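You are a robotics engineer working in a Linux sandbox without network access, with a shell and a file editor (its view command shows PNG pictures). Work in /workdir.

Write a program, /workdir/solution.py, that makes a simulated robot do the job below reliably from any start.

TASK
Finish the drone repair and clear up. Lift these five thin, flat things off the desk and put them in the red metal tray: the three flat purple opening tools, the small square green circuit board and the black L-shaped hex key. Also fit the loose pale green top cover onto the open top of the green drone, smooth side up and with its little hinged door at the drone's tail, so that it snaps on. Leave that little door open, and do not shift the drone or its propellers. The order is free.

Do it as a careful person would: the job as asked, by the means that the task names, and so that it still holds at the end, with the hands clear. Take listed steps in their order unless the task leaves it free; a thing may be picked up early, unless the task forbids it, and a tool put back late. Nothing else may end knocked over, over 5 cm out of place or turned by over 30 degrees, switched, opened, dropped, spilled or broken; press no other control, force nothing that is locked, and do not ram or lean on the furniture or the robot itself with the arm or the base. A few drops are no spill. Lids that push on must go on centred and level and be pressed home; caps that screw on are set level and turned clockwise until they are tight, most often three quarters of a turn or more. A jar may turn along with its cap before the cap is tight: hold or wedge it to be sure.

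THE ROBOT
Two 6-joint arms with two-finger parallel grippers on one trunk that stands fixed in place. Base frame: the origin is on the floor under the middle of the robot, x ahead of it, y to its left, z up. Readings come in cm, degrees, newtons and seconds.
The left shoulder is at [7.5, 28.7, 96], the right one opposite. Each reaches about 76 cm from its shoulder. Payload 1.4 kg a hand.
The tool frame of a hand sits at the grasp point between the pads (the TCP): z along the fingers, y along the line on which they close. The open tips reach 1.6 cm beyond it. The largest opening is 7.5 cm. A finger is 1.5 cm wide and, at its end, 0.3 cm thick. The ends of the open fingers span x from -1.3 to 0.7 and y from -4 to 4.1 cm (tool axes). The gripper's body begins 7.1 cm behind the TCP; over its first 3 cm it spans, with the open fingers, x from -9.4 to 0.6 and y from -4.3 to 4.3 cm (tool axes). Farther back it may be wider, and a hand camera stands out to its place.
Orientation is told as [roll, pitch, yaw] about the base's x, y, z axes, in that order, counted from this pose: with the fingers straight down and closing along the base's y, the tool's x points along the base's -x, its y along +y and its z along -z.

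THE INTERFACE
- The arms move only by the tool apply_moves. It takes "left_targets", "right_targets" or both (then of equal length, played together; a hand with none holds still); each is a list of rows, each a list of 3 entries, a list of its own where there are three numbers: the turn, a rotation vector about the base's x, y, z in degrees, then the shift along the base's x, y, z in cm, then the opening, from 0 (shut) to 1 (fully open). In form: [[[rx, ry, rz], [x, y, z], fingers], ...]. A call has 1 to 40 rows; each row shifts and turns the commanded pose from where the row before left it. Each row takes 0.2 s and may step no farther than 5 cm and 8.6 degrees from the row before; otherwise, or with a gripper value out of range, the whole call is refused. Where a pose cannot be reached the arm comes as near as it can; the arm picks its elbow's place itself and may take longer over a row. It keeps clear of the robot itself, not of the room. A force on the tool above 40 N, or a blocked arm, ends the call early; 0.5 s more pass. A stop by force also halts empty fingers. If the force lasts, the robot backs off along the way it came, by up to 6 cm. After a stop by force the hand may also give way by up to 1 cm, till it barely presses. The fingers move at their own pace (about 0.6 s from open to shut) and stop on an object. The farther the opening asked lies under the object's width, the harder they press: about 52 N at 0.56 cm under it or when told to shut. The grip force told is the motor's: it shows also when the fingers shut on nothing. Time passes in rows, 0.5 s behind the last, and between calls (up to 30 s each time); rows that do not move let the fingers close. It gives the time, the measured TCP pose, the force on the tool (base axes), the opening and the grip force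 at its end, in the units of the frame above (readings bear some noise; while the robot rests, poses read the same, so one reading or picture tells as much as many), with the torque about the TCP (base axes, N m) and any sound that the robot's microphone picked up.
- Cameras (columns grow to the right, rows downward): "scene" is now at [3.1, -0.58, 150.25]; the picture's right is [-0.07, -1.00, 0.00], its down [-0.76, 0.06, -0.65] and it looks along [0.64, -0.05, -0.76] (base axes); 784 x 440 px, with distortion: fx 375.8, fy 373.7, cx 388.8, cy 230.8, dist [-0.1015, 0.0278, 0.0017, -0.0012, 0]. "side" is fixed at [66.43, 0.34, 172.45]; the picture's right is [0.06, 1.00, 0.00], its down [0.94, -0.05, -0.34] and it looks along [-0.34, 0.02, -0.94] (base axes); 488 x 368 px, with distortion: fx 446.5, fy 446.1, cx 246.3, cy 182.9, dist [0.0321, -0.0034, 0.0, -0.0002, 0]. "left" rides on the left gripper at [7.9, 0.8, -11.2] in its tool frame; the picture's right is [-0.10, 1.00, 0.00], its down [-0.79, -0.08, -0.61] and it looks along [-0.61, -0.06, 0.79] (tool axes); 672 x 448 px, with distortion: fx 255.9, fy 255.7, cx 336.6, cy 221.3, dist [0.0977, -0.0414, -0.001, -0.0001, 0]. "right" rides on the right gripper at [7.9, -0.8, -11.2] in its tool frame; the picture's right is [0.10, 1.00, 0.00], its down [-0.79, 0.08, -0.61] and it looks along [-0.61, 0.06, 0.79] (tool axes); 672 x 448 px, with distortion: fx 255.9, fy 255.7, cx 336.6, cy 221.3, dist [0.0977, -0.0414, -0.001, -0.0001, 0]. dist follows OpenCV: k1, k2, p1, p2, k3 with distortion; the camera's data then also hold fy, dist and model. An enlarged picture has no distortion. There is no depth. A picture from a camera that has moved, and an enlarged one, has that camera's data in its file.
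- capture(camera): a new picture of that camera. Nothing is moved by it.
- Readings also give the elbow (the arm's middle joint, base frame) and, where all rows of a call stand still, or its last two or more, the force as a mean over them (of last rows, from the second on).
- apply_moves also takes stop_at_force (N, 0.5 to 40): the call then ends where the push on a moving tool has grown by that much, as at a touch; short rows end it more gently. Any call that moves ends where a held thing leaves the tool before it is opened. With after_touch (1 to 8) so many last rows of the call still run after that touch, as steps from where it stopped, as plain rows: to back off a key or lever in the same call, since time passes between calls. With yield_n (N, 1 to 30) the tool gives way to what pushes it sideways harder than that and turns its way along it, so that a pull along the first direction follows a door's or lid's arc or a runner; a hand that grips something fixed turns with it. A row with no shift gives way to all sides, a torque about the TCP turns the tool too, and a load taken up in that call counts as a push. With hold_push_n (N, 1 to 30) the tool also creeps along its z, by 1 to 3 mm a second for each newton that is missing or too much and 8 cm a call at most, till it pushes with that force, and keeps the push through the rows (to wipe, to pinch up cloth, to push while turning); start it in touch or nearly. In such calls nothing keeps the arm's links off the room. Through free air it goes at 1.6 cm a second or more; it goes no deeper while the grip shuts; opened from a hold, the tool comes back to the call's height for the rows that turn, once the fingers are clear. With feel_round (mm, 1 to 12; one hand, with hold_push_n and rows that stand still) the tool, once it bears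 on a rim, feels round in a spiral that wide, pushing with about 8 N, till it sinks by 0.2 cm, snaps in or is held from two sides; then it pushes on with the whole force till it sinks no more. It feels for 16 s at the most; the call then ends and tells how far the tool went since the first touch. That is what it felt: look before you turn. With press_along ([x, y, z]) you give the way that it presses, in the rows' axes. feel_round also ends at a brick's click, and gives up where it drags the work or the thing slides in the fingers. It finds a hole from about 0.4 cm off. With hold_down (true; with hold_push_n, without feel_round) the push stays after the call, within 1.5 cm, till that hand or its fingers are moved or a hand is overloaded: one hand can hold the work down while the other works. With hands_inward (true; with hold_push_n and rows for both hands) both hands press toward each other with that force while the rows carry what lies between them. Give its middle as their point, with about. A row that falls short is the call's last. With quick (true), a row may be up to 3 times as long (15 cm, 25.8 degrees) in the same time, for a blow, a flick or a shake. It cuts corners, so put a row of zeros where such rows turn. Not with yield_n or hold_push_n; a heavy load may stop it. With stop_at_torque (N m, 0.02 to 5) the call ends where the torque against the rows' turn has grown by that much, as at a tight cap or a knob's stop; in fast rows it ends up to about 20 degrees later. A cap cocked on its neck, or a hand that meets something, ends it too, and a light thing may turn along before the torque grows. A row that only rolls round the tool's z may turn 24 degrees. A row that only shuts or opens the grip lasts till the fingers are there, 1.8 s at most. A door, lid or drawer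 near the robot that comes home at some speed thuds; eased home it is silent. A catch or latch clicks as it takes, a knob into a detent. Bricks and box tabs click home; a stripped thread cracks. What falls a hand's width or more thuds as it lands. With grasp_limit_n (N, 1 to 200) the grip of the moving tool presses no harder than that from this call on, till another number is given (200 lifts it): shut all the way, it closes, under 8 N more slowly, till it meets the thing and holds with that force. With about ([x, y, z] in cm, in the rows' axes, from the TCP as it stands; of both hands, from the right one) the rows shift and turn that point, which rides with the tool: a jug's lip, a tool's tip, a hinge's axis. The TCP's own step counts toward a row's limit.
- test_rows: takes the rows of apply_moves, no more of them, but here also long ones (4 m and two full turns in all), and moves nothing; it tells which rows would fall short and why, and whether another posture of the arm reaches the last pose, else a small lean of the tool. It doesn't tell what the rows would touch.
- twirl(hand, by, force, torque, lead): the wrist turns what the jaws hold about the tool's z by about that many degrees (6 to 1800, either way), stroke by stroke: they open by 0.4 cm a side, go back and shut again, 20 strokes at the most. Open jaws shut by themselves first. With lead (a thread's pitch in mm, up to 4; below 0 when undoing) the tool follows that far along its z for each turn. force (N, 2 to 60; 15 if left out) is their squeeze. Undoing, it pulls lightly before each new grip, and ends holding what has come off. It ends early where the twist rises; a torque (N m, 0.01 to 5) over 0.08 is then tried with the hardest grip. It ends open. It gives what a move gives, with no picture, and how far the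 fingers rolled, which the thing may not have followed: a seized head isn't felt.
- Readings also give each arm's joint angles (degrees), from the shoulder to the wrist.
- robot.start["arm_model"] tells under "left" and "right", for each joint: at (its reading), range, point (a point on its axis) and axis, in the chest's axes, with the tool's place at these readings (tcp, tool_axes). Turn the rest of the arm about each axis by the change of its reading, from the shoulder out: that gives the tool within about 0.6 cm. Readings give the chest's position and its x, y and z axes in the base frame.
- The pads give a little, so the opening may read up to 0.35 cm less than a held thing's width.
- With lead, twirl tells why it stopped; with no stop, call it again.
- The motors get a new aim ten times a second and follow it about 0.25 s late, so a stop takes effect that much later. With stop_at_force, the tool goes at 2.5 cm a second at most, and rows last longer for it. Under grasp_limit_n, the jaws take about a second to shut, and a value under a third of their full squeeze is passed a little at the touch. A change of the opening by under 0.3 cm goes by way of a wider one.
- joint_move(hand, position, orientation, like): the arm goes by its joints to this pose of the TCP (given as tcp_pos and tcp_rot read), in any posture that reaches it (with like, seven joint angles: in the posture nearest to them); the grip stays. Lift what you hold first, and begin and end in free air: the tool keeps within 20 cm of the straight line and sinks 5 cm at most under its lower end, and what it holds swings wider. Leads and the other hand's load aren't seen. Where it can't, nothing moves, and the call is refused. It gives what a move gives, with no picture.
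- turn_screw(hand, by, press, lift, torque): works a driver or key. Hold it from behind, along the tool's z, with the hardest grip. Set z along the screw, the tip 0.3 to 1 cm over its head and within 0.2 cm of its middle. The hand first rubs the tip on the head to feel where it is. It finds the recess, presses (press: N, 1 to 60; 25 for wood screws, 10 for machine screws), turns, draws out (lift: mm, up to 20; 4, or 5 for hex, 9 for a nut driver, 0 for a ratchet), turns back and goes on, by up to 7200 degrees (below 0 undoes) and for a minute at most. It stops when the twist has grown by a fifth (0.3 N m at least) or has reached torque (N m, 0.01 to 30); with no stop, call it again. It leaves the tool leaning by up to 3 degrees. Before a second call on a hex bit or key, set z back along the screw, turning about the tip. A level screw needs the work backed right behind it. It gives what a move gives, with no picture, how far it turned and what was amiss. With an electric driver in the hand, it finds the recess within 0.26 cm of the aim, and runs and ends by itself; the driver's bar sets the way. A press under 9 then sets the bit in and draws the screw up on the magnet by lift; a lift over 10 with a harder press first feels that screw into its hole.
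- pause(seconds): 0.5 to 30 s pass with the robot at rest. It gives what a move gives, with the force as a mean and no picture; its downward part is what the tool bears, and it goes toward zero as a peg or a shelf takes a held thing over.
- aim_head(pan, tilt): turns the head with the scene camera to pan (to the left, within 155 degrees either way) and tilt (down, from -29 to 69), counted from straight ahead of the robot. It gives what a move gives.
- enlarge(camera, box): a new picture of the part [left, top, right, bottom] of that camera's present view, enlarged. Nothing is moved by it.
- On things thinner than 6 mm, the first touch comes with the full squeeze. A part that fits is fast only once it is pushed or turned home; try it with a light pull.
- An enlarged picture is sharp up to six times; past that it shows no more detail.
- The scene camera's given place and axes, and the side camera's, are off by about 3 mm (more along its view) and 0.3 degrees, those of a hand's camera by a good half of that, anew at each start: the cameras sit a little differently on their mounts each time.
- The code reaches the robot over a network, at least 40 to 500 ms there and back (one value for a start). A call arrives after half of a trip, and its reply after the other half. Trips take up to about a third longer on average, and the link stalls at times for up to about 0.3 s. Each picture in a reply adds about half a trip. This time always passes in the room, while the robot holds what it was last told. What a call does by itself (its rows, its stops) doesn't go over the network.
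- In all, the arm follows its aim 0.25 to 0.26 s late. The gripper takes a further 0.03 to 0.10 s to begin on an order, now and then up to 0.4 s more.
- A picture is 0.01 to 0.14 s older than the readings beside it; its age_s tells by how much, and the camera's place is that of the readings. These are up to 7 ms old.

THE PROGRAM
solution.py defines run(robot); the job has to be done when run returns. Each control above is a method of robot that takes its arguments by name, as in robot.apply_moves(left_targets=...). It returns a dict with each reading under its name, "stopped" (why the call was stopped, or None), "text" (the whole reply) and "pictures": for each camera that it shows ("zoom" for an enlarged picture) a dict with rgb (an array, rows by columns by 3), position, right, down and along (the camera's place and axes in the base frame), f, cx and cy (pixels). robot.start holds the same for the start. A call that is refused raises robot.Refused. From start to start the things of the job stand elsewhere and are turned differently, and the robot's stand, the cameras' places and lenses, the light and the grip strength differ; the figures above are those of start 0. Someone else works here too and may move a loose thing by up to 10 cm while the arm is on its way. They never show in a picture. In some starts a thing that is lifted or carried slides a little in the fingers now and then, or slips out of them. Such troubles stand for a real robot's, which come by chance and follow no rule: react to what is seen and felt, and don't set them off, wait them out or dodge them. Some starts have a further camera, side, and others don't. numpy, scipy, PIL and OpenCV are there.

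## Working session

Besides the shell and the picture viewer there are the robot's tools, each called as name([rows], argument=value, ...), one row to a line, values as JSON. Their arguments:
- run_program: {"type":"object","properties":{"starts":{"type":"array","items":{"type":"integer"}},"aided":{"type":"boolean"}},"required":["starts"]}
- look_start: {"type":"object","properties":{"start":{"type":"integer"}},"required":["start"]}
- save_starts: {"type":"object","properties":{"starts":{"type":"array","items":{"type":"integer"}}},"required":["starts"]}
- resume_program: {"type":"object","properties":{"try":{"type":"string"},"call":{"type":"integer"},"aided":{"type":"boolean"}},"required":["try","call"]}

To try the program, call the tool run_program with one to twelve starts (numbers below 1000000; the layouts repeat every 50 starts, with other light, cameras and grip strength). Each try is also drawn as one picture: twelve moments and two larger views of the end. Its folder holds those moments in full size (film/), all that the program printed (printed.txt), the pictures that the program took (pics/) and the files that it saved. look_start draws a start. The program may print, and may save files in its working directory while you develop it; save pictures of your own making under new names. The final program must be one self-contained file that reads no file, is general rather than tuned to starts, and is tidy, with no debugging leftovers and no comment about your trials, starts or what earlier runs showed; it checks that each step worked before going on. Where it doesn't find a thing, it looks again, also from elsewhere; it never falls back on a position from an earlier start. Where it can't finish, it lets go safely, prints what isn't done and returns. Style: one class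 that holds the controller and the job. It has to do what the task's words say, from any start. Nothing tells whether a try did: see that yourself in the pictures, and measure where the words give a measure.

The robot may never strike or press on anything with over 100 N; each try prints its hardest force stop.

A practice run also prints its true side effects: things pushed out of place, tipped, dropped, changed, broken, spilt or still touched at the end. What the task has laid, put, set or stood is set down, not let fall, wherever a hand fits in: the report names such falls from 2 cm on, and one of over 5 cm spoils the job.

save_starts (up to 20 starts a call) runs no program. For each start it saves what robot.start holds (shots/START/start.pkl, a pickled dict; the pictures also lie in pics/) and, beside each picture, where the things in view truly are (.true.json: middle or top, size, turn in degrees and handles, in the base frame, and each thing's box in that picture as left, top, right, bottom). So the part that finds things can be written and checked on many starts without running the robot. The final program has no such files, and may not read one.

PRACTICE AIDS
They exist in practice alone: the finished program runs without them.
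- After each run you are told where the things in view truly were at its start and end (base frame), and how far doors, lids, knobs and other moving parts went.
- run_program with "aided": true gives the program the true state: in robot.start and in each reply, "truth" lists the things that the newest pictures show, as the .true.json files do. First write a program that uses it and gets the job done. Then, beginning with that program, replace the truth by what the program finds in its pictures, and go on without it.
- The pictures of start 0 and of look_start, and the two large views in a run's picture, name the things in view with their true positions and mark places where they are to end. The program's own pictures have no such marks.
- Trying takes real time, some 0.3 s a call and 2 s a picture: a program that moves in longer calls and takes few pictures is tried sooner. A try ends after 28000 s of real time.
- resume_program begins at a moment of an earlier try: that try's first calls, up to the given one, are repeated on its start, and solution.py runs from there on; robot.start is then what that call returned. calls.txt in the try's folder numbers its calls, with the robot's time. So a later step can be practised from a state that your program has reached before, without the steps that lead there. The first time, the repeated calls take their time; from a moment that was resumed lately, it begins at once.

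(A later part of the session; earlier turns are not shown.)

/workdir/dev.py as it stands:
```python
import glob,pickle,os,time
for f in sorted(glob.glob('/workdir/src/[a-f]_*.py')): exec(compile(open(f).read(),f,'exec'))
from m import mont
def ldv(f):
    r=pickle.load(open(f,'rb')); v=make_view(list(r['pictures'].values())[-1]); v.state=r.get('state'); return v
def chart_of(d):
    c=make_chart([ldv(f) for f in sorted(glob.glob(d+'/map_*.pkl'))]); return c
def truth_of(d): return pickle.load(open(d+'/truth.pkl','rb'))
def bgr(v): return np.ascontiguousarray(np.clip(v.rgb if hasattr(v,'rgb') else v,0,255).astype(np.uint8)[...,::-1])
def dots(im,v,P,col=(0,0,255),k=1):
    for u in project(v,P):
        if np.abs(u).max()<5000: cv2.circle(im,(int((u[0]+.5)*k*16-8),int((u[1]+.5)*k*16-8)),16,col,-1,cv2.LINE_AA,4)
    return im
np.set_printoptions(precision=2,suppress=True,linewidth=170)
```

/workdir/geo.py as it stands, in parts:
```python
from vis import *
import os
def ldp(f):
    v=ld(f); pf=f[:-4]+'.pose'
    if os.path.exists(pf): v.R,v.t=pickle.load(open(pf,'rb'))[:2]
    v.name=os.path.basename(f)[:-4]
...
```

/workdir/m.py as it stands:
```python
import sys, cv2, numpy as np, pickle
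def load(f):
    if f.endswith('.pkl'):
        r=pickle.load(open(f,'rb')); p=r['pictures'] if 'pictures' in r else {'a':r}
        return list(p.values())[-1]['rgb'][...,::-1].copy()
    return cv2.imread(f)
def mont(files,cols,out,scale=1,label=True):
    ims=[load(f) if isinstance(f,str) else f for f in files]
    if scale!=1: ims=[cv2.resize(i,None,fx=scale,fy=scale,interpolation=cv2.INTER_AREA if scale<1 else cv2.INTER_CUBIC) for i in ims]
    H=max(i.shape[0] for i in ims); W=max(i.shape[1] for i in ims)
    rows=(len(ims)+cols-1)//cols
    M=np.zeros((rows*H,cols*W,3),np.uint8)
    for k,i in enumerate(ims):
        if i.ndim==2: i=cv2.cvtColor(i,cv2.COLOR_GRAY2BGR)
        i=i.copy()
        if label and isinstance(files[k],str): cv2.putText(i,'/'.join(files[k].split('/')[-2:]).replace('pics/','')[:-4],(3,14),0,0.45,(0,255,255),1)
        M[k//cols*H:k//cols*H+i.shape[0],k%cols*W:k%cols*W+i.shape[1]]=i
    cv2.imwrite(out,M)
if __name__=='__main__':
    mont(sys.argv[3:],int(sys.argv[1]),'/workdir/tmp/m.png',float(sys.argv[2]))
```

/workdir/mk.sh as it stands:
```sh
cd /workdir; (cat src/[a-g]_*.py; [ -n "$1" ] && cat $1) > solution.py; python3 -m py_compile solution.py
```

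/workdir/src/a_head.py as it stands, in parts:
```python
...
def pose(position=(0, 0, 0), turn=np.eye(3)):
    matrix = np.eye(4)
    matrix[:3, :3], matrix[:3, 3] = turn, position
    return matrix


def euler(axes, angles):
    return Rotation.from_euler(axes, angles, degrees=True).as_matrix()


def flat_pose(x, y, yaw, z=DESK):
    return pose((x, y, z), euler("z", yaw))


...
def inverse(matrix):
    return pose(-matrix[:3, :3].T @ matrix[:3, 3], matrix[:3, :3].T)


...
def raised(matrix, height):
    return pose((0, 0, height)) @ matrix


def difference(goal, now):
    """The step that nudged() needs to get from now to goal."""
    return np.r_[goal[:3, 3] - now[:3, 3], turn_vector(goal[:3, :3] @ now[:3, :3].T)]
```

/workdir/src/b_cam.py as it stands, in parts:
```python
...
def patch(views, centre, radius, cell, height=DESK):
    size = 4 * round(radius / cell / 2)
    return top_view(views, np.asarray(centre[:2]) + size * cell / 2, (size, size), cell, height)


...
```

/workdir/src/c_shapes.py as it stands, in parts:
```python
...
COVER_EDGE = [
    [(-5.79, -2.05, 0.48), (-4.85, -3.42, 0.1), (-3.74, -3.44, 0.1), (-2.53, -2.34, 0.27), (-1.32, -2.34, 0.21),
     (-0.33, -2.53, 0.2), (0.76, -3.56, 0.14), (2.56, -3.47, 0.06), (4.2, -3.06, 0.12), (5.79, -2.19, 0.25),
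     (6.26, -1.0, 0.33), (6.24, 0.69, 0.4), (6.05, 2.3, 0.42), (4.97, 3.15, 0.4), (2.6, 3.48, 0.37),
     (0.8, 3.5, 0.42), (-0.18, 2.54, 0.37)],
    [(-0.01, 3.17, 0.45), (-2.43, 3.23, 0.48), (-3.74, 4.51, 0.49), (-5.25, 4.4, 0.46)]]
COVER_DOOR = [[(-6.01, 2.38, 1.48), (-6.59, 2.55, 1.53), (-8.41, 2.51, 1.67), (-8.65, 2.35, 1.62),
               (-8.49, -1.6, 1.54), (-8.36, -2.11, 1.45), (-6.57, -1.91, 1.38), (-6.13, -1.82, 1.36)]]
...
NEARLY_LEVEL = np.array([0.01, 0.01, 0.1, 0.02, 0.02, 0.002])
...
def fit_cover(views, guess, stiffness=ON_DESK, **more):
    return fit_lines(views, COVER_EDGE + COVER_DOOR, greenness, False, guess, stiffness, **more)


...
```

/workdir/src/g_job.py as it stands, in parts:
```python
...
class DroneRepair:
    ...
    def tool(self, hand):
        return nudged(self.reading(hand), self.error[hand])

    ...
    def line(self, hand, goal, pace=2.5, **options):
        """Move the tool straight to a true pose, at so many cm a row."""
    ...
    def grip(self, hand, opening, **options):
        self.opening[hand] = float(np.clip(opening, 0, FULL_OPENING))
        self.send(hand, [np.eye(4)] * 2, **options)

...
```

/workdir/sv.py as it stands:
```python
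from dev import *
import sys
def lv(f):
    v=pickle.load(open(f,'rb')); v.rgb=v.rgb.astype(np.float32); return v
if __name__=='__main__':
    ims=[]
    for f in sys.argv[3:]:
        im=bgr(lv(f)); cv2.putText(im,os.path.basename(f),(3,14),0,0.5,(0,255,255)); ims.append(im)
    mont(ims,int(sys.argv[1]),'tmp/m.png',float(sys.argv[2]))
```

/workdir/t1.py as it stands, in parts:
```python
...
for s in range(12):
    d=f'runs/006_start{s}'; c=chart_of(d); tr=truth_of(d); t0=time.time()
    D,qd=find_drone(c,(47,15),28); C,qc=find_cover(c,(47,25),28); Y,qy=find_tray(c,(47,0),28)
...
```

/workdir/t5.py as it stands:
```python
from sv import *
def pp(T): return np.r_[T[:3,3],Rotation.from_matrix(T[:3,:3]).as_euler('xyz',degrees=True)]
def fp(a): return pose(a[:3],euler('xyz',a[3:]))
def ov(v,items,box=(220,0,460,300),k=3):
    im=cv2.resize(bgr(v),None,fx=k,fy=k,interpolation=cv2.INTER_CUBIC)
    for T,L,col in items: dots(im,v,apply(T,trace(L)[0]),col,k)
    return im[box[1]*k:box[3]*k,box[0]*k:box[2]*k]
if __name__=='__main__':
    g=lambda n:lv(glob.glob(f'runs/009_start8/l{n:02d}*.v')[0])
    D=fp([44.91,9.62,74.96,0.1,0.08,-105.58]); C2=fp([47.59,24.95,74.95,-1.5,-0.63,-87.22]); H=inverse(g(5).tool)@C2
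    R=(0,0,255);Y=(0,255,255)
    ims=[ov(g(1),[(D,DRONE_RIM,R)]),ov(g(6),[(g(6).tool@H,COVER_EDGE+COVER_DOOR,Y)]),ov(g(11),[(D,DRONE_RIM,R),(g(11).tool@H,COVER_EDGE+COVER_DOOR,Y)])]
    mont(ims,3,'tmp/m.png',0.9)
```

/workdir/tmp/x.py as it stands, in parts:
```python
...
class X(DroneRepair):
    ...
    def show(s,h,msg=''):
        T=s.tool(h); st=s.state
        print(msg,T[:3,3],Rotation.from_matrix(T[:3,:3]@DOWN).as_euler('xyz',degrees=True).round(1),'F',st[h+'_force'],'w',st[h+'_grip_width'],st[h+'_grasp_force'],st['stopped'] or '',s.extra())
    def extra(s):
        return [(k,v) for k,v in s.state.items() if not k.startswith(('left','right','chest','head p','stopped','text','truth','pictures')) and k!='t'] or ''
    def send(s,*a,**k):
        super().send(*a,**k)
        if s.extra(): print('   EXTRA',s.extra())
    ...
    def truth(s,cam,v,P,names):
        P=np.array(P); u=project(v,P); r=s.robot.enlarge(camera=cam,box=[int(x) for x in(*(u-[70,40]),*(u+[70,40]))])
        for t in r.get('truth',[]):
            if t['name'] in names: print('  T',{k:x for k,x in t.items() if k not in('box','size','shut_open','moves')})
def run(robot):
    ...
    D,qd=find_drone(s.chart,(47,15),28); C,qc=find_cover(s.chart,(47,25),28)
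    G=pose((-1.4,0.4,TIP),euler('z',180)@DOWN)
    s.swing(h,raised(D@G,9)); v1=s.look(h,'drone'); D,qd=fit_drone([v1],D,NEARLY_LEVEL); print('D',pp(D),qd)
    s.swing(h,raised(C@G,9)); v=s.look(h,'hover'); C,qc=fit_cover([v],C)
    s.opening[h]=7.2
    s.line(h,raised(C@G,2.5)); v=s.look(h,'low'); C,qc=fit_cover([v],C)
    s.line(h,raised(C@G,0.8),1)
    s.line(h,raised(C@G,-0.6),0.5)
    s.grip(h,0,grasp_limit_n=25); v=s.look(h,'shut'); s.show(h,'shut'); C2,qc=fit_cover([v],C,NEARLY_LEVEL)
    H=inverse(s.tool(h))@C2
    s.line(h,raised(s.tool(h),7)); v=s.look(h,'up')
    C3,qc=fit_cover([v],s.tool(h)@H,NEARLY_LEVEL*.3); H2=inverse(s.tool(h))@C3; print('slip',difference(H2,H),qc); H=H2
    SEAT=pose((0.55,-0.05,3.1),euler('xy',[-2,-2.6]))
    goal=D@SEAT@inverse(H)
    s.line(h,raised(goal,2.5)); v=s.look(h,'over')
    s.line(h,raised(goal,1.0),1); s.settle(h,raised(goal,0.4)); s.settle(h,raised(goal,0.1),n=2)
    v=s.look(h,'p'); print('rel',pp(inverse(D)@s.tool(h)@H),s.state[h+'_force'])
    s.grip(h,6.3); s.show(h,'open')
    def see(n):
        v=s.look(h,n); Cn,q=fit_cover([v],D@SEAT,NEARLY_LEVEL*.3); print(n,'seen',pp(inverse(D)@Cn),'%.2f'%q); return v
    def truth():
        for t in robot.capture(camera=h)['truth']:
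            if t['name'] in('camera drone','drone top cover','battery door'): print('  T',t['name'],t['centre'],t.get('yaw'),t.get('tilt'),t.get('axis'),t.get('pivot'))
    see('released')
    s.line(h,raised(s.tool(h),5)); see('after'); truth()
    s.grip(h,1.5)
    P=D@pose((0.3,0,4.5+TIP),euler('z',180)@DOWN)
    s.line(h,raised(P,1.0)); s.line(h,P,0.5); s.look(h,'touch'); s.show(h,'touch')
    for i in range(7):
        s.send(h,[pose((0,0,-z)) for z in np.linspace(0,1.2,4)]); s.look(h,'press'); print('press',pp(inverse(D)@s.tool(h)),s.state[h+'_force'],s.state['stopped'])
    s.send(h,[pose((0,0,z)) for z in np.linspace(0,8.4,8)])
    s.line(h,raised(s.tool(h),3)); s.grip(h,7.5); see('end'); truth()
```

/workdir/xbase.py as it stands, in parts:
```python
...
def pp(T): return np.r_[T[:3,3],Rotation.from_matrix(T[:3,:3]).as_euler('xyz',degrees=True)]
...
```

```bash
cd /workdir
cat > t6.py <<'E'
from t5 import *
fs=sorted(glob.glob('runs/011_start8/l*.v')); D=fp([44.88,9.59,74.94,0.1,-0.32,-105.64]); S=fp([0.73,-0.08,3.15,-2.3,-3.3,-0.39]); ims=[]
for f in fs[7:]:
    v=lv(f); C,q=fit_cover([v],D@S,NEARLY_LEVEL*.3,reaches=(.3,.15,.1,.1)); print(os.path.basename(f),pp(inverse(D)@C),'%.2f'%q)
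    if any(k in f for k in('after','touch','end')): ims.append(ov(v,[(D@S,COVER_EDGE+COVER_DOOR,(0,255,255))]))
mont(ims,3,'tmp/m.png',0.85)
E
python3 t6.py; tail -12 runs/011_start8/calls.txt | cut -c1-200
```

```text
l08_released.v [ 0.72 -0.08  3.1  -2.2  -3.81 -0.4 ] 0.74
l09_after.v [ 0.73 -0.08  3.17 -2.25 -3.26 -0.4 ] 0.84
l10_touch.v [ 0.76 -0.09  3.07 -0.98 -3.41 -0.53] 0.65
l11_press.v [ 0.8  -0.08  3.07 -1.64 -3.47 -0.44] 0.63
l12_press.v [ 0.82 -0.07  3.09 -2.52 -3.26 -0.26] 0.64
l13_press.v [ 0.86 -0.03  3.08 -1.65 -3.05 -0.32] 0.64
l14_press.v [ 0.87  0.    3.08 -1.96 -3.44 -0.15] 0.64
l15_press.v [ 0.93  0.07  3.09 -2.12 -3.4  -0.21] 0.65
l16_press.v [ 0.88  0.14  3.44  0.84 -2.14 -0.04] 0.14
l17_press.v [ 0.35 -0.19  2.36 -0.08 -1.64 -4.47] 0.13
l18_end.v [ 1.19 -0.07  4.22 -0.68 -2.4  -2.35] 0.16
51 86.3 s capture
52 88.8 s apply_moves
53 89.3 s capture
54 91.8 s apply_moves
55 92.2 s capture
56 94.8 s apply_moves
57 95.2 s capture
58 98.5 s apply_moves
59 100.1 s apply_moves
60 101.7 s apply_moves
61 102.2 s capture
62 103.8 s capture
```

View /workdir/tmp/m.png

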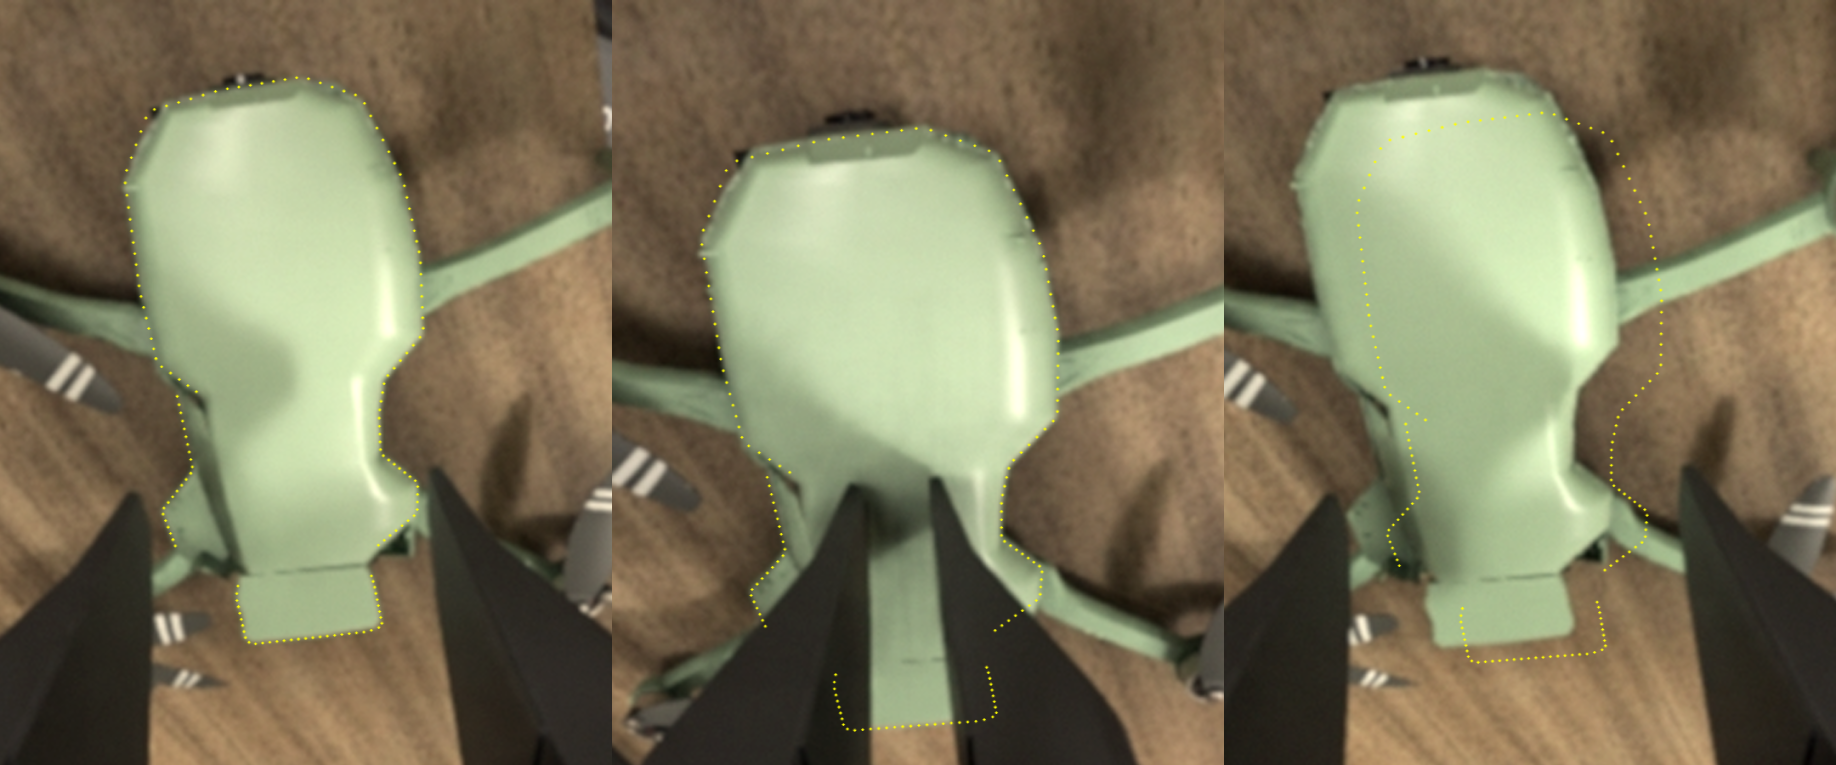

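```bash
cd /workdir && python3 - <<'E'
s=open('x8.py').read()
s=s.replace("    SEAT=pose((0.55,-0.05,3.1),euler('xy',[-2,-2.6]))","""    import os
    k=len(os.listdir('/workdir/tmp/cnt')); open('/workdir/tmp/cnt/%d'%k,'w')
    dx,dy,da=[(0.3,-.05,0),(1.1,-.05,0),(.7,.3,0),(.7,-.45,0),(.7,-.05,4),(.7,-.05,-5),(0,0,0),(1.4,0,0)][k%8]; print('offset',dx,dy,da)
    SEAT=pose((dx,dy,3.1),euler('xyz',[-2,-3.2,da]))""")
a=s.index("    s.line(h,raised(P,1.0))")
s=s[:a]+'''    s.line(h,raised(P,1.0)); s.line(h,raised(P,0.3),0.5); tot=0
    for d in(.4,.3,.3,.5,.7,.8):
        s.send(h,[pose((0,0,-z)) for z in np.linspace(0,d,5)]); tot+=d
        if s.extra(): break
    print('press',tot,pp(inverse(D)@s.tool(h))[:3],s.state[h+'_force'])
    s.send(h,[pose((0,0,z)) for z in np.linspace(0,tot+1,8)])
    s.line(h,raised(s.tool(h),3)); s.grip(h,7.5); see('end'); truth()
'''
s=s.replace("    see('released')\n","").replace("see('after'); truth()","see('after')").replace("; s.show(h,'open')","").replace("s.show(h,'shut'); ","").replace("print('slip',difference(H2,H),qc); ","").replace("in('camera drone','drone top cover','battery door')","in('camera drone','drone top cover')").replace(",t.get('axis'),t.get('pivot')","")
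open('x9.py','w').write(s)
E
mkdir -p tmp/cnt; cat xbase.py x9.py > tmp/x.py; sh mk.sh tmp/x.py
```

```text
(no output)
```

run_program(starts=[58,108,158,208], aided=true)

```text
start 58: the program ran to its end; ended at 66 s after 50 calls; force stops 0; side effects: none; picture: runs/012_start58/film.png
truly, at the start (base frame, cm): hex key middle [38.6, -29.5, 75.2], turned -158.0 degrees; red battery tray top [49.1, -8.5, 75.2], turned -95.0 degrees; wide opening wedge middle [54.5, -24.1, 75.2], turned 155.0 degrees; pry tool middle [39.9, -9.2, 75.2], turned -2.0 degrees; steel case opener middle [43.8, -36.1, 75.2], turned 61.0 degrees; spare motor board middle [43.1, -44.9, 75.1], turned 11.0 degrees; camera drone middle [44.7, 9.9, 77.0], turned 162.0 degrees; front right second propeller blade middle [32.0, 8.5, 80.1], turned to -0.0 degrees (shut 0.0, open 360.0); front right first propeller blade middle [35.0, 5.6, 80.1], turned to -0.0 degrees (shut 0.0, open 360.0); front right motor middle [35.2, 8.1, 79.5], turned to 0.0 degrees (shut 0.0, open 360.0); front right drone arm middle [36.6, 8.2, 78.1], turned to 0.0 degrees (shut 0.0, open 100.0); drone camera middle [43.2, 3.6, 77.1], turned to 0.0 degrees (shut 0.0, open -85.0); rear right first propeller blade middle [37.5, 17.9, 78.0], turned to 0.0 degrees (shut 0.0, open 360.0); front left second propeller blade middle [49.9, 5.4, 80.2], turned to 0.0 degrees (shut 0.0, open 360.0); rear right second propeller blade middle [35.2, 21.6, 78.0], turned to -0.0 degrees (shut 0.0, open 360.0); front left first propeller blade middle [50.8, 5.0, 80.0], turned to 0.0 degrees (shut 0.0, open 360.0)
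truly, at the end (base frame, cm): hex key middle [38.6, -29.5, 75.2], turned -158.0 degrees; red battery tray top [49.1, -8.5, 75.2], turned -95.0 degrees; wide opening wedge middle [54.5, -24.1, 75.2], turned 155.0 degrees; pry tool middle [39.9, -9.2, 75.2], turned -2.0 degrees; steel case opener middle [43.8, -36.1, 75.2], turned 61.0 degrees; spare motor board middle [43.1, -44.9, 75.1], turned 11.0 degrees; camera drone middle [44.7, 9.8, 77.0], turned 162.0 degrees; drone top cover middle [44.9, 9.5, 78.7], turned 162.0 degrees; front left second propeller blade middle [49.9, 5.4, 80.2], turned to 0.0 degrees (shut 0.0, open 360.0); front left first propeller blade middle [50.8, 5.0, 80.0], turned to 0.0 degrees (shut 0.0, open 360.0); battery door middle [46.8, 16.3, 79.1], turned to 0.1 degrees (shut 75.0, open 0.0); drone camera middle [43.3, 3.5, 77.1], turned to 0.0 degrees (shut 0.0, open -85.0); screw of the front right first propeller blade middle [35.4, 8.0, 80.2], turned 159.0 degrees; screw of the front left second propeller blade middle [51.6, 3.0, 80.3], turned 159.0 degrees; front right drone arm middle [36.7, 8.2, 78.1], turned to 0.0 degrees (shut 0.0, open 100.0); front left drone arm middle [51.0, 4.1, 78.1], turned to 0.0 degrees (shut 0.0, open 100.0)
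truly, parts that move: front right second propeller blade turns from 0 (shut) to 360 (open) degrees: -0 at the start, -0 to -0 on the way, -0 at the end; front right first propeller blade turns from 0 (shut) to 360 (open) degrees: -0 at the start, -0 to -0 on the way, -0 at the end; front right motor turns from 0 (shut) to 360 (open) degrees: 0 at the start, 0 to 0 on the way, 0 at the end; front right drone arm turns from 0 (shut) to 100 (open) degrees: 0 at the start, 0 to 0 on the way, 0 at the end; drone camera turns from 0 (shut) to -85 (open) degrees: 0 at the start, 0 to 0 on the way, 0 at the end; rear right first propeller blade turns from 0 (shut) to 360 (open) degrees: 0 at the start, 0 to 0 on the way, 0 at the end; front left second propeller blade turns from 0 (shut) to 360 (open) degrees: 0 at the start, 0 to 0 on the way, 0 at the end; rear right second propeller blade turns from 0 (shut) to 360 (open) degrees: -0 at the start, -0 to -0 on the way, -0 at the end
D [  44.8     9.62   75.09   -0.8    -0.3  -105.35] 0.7983193277310925
offset 0.3 -0.05 0
rel [ 0.39 -0.11  3.16 -2.15 -3.4  -0.13] [0.4, 0.0, 1.6]
after seen [ 0.4  -0.12  3.17 -0.98 -4.16 -0.37] 0.79
press 3.0 [0.44 0.17 5.95] [-2.6, 1.9, 12.2]
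end seen [ 0.56 -0.13  3.3  -1.01 -5.61 -0.36] 0.74
  T camera drone [44.7, 9.8, 77.0] 162.0 0
  T drone top cover [44.9, 9.5, 78.7] 162.0 1

start 108: the program ran to its end; ended at 84 s after 51 calls; force stops 0; side effects: none; picture: runs/012_start108/film.png
truly, at the start (base frame, cm): hex key middle [38.6, -29.5, 75.2], turned -158.0 degrees; red battery tray top [49.1, -8.5, 75.2], turned -95.0 degrees; wide opening wedge middle [54.5, -24.1, 75.2], turned 155.0 degrees; pry tool middle [39.9, -9.2, 75.2], turned -2.0 degrees; steel case opener middle [43.8, -36.1, 75.2], turned 61.0 degrees; spare motor board middle [43.1, -44.9, 75.1], turned 11.0 degrees; camera drone middle [44.7, 9.9, 77.0], turned 162.0 degrees; front right second propeller blade middle [32.0, 8.5, 80.1], turned to -0.0 degrees (shut 0.0, open 360.0); front right first propeller blade middle [35.0, 5.6, 80.1], turned to -0.0 degrees (shut 0.0, open 360.0); front right motor middle [35.2, 8.1, 79.5], turned to 0.0 degrees (shut 0.0, open 360.0); front right drone arm middle [36.6, 8.2, 78.1], turned to 0.0 degrees (shut 0.0, open 100.0); rear right first propeller blade middle [37.5, 17.9, 78.0], turned to 0.0 degrees (shut 0.0, open 360.0); drone camera middle [43.2, 3.6, 77.1], turned to 0.0 degrees (shut 0.0, open -85.0); rear right second propeller blade middle [35.2, 21.6, 78.0], turned to -0.0 degrees (shut 0.0, open 360.0); rear right motor middle [38.4, 20.4, 77.4], turned to 0.0 degrees (shut 0.0, open 360.0); rear right drone arm middle [40.0, 18.6, 76.5], turned to 0.0 degrees (shut 0.0, open 100.0)
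truly, at the end (base frame, cm): hex key middle [38.6, -29.5, 75.2], turned -158.0 degrees; red battery tray top [49.1, -8.5, 75.2], turned -95.0 degrees; wide opening wedge middle [54.5, -24.1, 75.2], turned 155.0 degrees; pry tool middle [39.9, -9.2, 75.2], turned -2.0 degrees; steel case opener middle [43.8, -36.1, 75.2], turned 61.0 degrees; spare motor board middle [43.1, -44.9, 75.1], turned 11.0 degrees; camera drone middle [44.7, 9.6, 77.0], turned 162.0 degrees; drone top cover middle [44.9, 8.7, 79.0], turned 162.0 degrees; front left second propeller blade middle [50.0, 5.1, 80.2], turned to -0.4 degrees (shut 0.0, open 360.0); battery door middle [46.7, 15.4, 79.5], turned to 0.1 degrees (shut 75.0, open 0.0); front left first propeller blade middle [50.9, 4.7, 80.0], turned to -0.5 degrees (shut 0.0, open 360.0); drone camera middle [43.3, 3.3, 77.1], turned to 0.1 degrees (shut 0.0, open -85.0); screw of the front left second propeller blade middle [51.6, 2.7, 80.3], turned 158.0 degrees; screw of the front right first propeller blade middle [35.4, 7.7, 80.2], turned 159.0 degrees; front left drone arm middle [51.0, 3.8, 78.1], turned to 0.0 degrees (shut 0.0, open 100.0); front right drone arm middle [36.7, 7.9, 78.1], turned to 0.0 degrees (shut 0.0, open 100.0)
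truly, parts that move: front right second propeller blade turns from 0 (shut) to 360 (open) degrees: -0 at the start, -0 to -0 on the way, -0 at the end; front right first propeller blade turns from 0 (shut) to 360 (open) degrees: -0 at the start, -0 to -0 on the way, -0 at the end; front right motor turns from 0 (shut) to 360 (open) degrees: 0 at the start, 0 to 0 on the way, -0 at the end; front right drone arm turns from 0 (shut) to 100 (open) degrees: 0 at the start, 0 to 0 on the way, 0 at the end; rear right first propeller blade turns from 0 (shut) to 360 (open) degrees: 0 at the start, 0 to 0 on the way, 0 at the end; drone camera turns from 0 (shut) to -85 (open) degrees: 0 at the start, 0 to 0.1 on the way, 0.1 at the end; rear right second propeller blade turns from 0 (shut) to 360 (open) degrees: -0 at the start, -0 to -0 on the way, -0 at the end; rear right motor turns from 0 (shut) to 360 (open) degrees: 0 at the start, 0 to 0 on the way, 0 at the end
D [  44.72    9.83   74.97   -0.41    0.04 -105.25] 0.957983193277311
offset 1.1 -0.05 0
   EXTRA [('heard', 'snap')]
rel [ 1.1  -0.07  3.41 -1.9  -3.21 -0.1 ] [-3.4, 1.8, 1.8]
after seen [ 1.15 -0.06  3.34 -1.16 -2.4  -0.18] 0.84
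press 3.0 [0.42 0.19 6.32] [-3.2, 1.6, 12.7]
end seen [ 1.26  0.07  3.35 -1.13 -2.59  0.05] 0.84
  T camera drone [44.7, 9.6, 77.0] 162.0 0
  T drone top cover [44.9, 8.7, 79.0] 162.0 0

start 158: the program ran to its end; ended at 92 s after 50 calls; force stops 0; side effects: none; picture: runs/012_start158/film.png
truly, at the start (base frame, cm): hex key middle [38.6, -29.5, 75.2], turned -158.0 degrees; red battery tray top [49.1, -8.5, 75.2], turned -95.0 degrees; wide opening wedge middle [54.5, -24.1, 75.2], turned 155.0 degrees; pry tool middle [39.9, -9.2, 75.2], turned -2.0 degrees; steel case opener middle [43.8, -36.1, 75.2], turned 61.0 degrees; spare motor board middle [43.1, -44.9, 75.1], turned 11.0 degrees; camera drone middle [44.7, 9.9, 77.0], turned 162.0 degrees; front right second propeller blade middle [32.0, 8.5, 80.1], turned to -0.0 degrees (shut 0.0, open 360.0); front right first propeller blade middle [35.0, 5.6, 80.1], turned to -0.0 degrees (shut 0.0, open 360.0); front right motor middle [35.2, 8.1, 79.5], turned to 0.0 degrees (shut 0.0, open 360.0); front right drone arm middle [36.6, 8.2, 78.1], turned to 0.0 degrees (shut 0.0, open 100.0); drone camera middle [43.2, 3.6, 77.1], turned to 0.0 degrees (shut 0.0, open -85.0); rear right first propeller blade middle [37.5, 17.9, 78.0], turned to 0.0 degrees (shut 0.0, open 360.0); rear right second propeller blade middle [35.2, 21.6, 78.0], turned to -0.0 degrees (shut 0.0, open 360.0); front left second propeller blade middle [49.9, 5.4, 80.2], turned to 0.0 degrees (shut 0.0, open 360.0); rear right motor middle [38.4, 20.4, 77.4], turned to 0.0 degrees (shut 0.0, open 360.0)
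truly, at the end (base frame, cm): hex key middle [38.6, -29.5, 75.2], turned -158.0 degrees; red battery tray top [49.1, -8.5, 75.2], turned -95.0 degrees; wide opening wedge middle [54.5, -24.1, 75.2], turned 155.0 degrees; pry tool middle [39.9, -9.2, 75.2], turned -2.0 degrees; steel case opener middle [43.8, -36.1, 75.2], turned 61.0 degrees; spare motor board middle [43.1, -44.9, 75.1], turned 11.0 degrees; camera drone middle [44.5, 9.8, 77.0], turned 161.0 degrees; drone top cover middle [44.6, 8.9, 79.0], turned 162.0 degrees; front left second propeller blade middle [49.6, 5.3, 80.2], turned to 0.0 degrees (shut 0.0, open 360.0); battery door middle [46.6, 15.7, 79.5], turned to 0.1 degrees (shut 75.0, open 0.0); front left first propeller blade middle [50.5, 4.9, 80.0], turned to 0.0 degrees (shut 0.0, open 360.0); drone camera middle [42.9, 3.6, 77.1], turned to 0.1 degrees (shut 0.0, open -85.0); screw of the front left second propeller blade middle [51.2, 2.9, 80.3], turned 158.0 degrees; front left drone arm middle [50.7, 4.0, 78.1], turned to 0.0 degrees (shut 0.0, open 100.0); screw of the front right first propeller blade middle [35.2, 8.1, 80.2], turned 158.0 degrees; front left motor middle [51.8, 3.1, 79.5], turned to 0.0 degrees (shut 0.0, open 360.0)
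truly, parts that move: front right second propeller blade turns from 0 (shut) to 360 (open) degrees: -0 at the start, -0 to -0 on the way, -0 at the end; front right first propeller blade turns from 0 (shut) to 360 (open) degrees: -0 at the start, -0 to -0 on the way, -0 at the end; front right motor turns from 0 (shut) to 360 (open) degrees: 0 at the start, 0 to 0 on the way, 0 at the end; front right drone arm turns from 0 (shut) to 100 (open) degrees: 0 at the start, 0 to 0 on the way, 0 at the end; drone camera turns from 0 (shut) to -85 (open) degrees: 0 at the start, 0 to 0.1 on the way, 0.1 at the end; rear right first propeller blade turns from 0 (shut) to 360 (open) degrees: 0 at the start, 0 to 0 on the way, 0 at the end; rear right second propeller blade turns from 0 (shut) to 360 (open) degrees: -0 at the start, -0 to -0 on the way, -0 at the end; front left second propeller blade turns from 0 (shut) to 360 (open) degrees: 0 at the start, 0 to 0 on the way, 0 at the end
D [  44.31    9.65   74.93   -0.43   -0.39 -105.38] 0.9327731092436975
offset 0.7 -0.45 0
rel [ 0.76 -0.55  3.19 -2.61 -3.19 -0.11] [-3.0, 1.7, 1.0]
after seen [ 0.87 -0.62  3.22 -1.76 -5.07 -0.07] 0.79
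press 3.0 [ 0.63 -0.04  6.17] [-3.2, 2.4, 13.3]
   EXTRA [('heard', 'snap')]
end seen [ 1.08 -0.25  3.34 -1.32 -2.5  -0.74] 0.85
  T camera drone [44.5, 9.8, 77.0] 161.0 0
  T drone top cover [44.6, 8.9, 79.0] 162.0 0

start 208: the program ran to its end; ended at 86 s after 51 calls; force stops 0; side effects: none; picture: runs/012_start208/film.png
truly, at the start (base frame, cm): hex key middle [38.6, -29.5, 75.2], turned -157.0 degrees; red battery tray top [49.1, -8.5, 75.2], turned -95.0 degrees; wide opening wedge middle [54.5, -24.1, 75.2], turned 155.0 degrees; pry tool middle [39.9, -9.2, 75.2], turned -2.0 degrees; steel case opener middle [43.8, -36.1, 75.2], turned 62.0 degrees; spare motor board middle [43.1, -44.9, 75.1], turned 11.0 degrees; camera drone middle [44.7, 9.9, 77.0], turned 162.0 degrees; front right second propeller blade middle [32.0, 8.5, 80.1], turned to -0.0 degrees (shut 0.0, open 360.0); front right first propeller blade middle [35.0, 5.6, 80.1], turned to -0.0 degrees (shut 0.0, open 360.0); front right motor middle [35.2, 8.1, 79.5], turned to 0.0 degrees (shut 0.0, open 360.0); front right drone arm middle [36.6, 8.3, 78.1], turned to 0.0 degrees (shut 0.0, open 100.0); drone camera middle [43.2, 3.6, 77.1], turned to 0.0 degrees (shut 0.0, open -85.0); rear right first propeller blade middle [37.5, 17.9, 78.0], turned to 0.0 degrees (shut 0.0, open 360.0); front left second propeller blade middle [49.9, 5.4, 80.2], turned to 0.0 degrees (shut 0.0, open 360.0); rear right second propeller blade middle [35.2, 21.6, 78.0], turned to -0.0 degrees (shut 0.0, open 360.0); front left first propeller blade middle [50.8, 5.0, 80.0], turned to 0.0 degrees (shut 0.0, open 360.0)
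truly, at the end (base frame, cm): hex key middle [38.6, -29.5, 75.2], turned -157.0 degrees; red battery tray top [49.1, -8.5, 75.2], turned -95.0 degrees; wide opening wedge middle [54.5, -24.1, 75.2], turned 155.0 degrees; pry tool middle [39.9, -9.2, 75.2], turned -2.0 degrees; steel case opener middle [43.8, -36.1, 75.2], turned 62.0 degrees; spare motor board middle [43.1, -44.9, 75.1], turned 11.0 degrees; camera drone middle [45.3, 9.8, 77.0], turned 162.0 degrees; drone top cover middle [45.5, 9.0, 79.0], turned 163.0 degrees; battery door middle [47.3, 15.7, 79.5], turned to 0.1 degrees (shut 75.0, open 0.0); front left second propeller blade middle [50.5, 5.4, 80.2], turned to 0.2 degrees (shut 0.0, open 360.0); front left first propeller blade middle [51.4, 5.0, 80.0], turned to 0.2 degrees (shut 0.0, open 360.0); drone camera middle [43.9, 3.5, 77.1], turned to 0.1 degrees (shut 0.0, open -85.0); screw of the front right first propeller blade middle [36.0, 8.0, 80.2], turned 159.0 degrees; front right drone arm middle [37.3, 8.2, 78.1], turned to 0.0 degrees (shut 0.0, open 100.0); front right motor middle [35.8, 8.1, 79.5], turned to 0.1 degrees (shut 0.0, open 360.0); screw of the front left second propeller blade middle [52.2, 3.0, 80.3], turned 159.0 degrees
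truly, parts that move: front right second propeller blade turns from 0 (shut) to 360 (open) degrees: -0 at the start, -0 to -0 on the way, -0 at the end; front right first propeller blade turns from 0 (shut) to 360 (open) degrees: -0 at the start, -0 to -0 on the way, -0 at the end; front right motor turns from 0 (shut) to 360 (open) degrees: 0 at the start, 0 to 0.1 on the way, 0.1 at the end; front right drone arm turns from 0 (shut) to 100 (open) degrees: 0 at the start, 0 to 0.1 on the way, 0 at the end; drone camera turns from 0 (shut) to -85 (open) degrees: 0 at the start, 0 to 0.1 on the way, 0.1 at the end; rear right first propeller blade turns from 0 (shut) to 360 (open) degrees: 0 at the start, 0 to 0 on the way, 0 at the end; front left second propeller blade turns from 0 (shut) to 360 (open) degrees: 0 at the start, 0 to 0.2 on the way, 0.2 at the end; rear right second propeller blade turns from 0 (shut) to 360 (open) degrees: -0 at the start, -0 to -0 on the way, -0 at the end
D [  44.87    9.58   74.98   -0.69   -0.59 -105.4 ] 0.9747899159663865
offset 0.7 0.3 0
   EXTRA [('heard', 'snap')]
rel [ 0.78  0.46  3.47 -1.33 -3.15 -0.14] [0.1, 1.0, 0.7]
after seen [ 0.82  0.51  3.28 -0.5  -1.71 -0.2 ] 0.85
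press 3.0 [ 0.34 -0.02  6.13] [-1.0, 1.3, 13.5]
end seen [ 0.86  0.57  3.3  -0.37 -1.87 -0.02] 0.86
  T camera drone [45.3, 9.8, 77.0] 162.0 0
  T drone top cover [45.5, 9.0, 79.0] 163.0 0
```

```bash
cd /workdir
cat > t7.py <<'E'
from dev import *
N=('wide opening wedge','pry tool','steel case opener','spare motor board','hex key')
cs={s:chart_of(f'runs/006_start{s}') for s in range(12)}
for s,c in cs.items():
    w=SimpleNamespace(**{k:x for k,x in vars(c).items() if k!='grain'}); w.rgb=c.rgb.clip(0,255).astype(np.uint8); pickle.dump(w,open(f'tmp/chart{s}.v','wb'))
ims=[]
for s in (0,2,4,8):
    c=cs[s]; tr=truth_of(f'runs/006_start{s}'); p0=c.pose
    for n in N:
        t=tr[n]; c.pose=inverse(flat_pose(*t['centre'][:2],t['yaw']+(90 if n!='hex key' else 0)))@p0
        v=patch([c],(0,0),5.6,0.03,0.3); im=bgr(v); dots(im,v,np.array([[x,y,0.3] for x in range(-5,6) for y in range(-5,6)]),(0,255,255)); ims.append(im)
mont(ims,5,'tmp/m.png')
E
python3 t7.py
```

```text
(no output)
```

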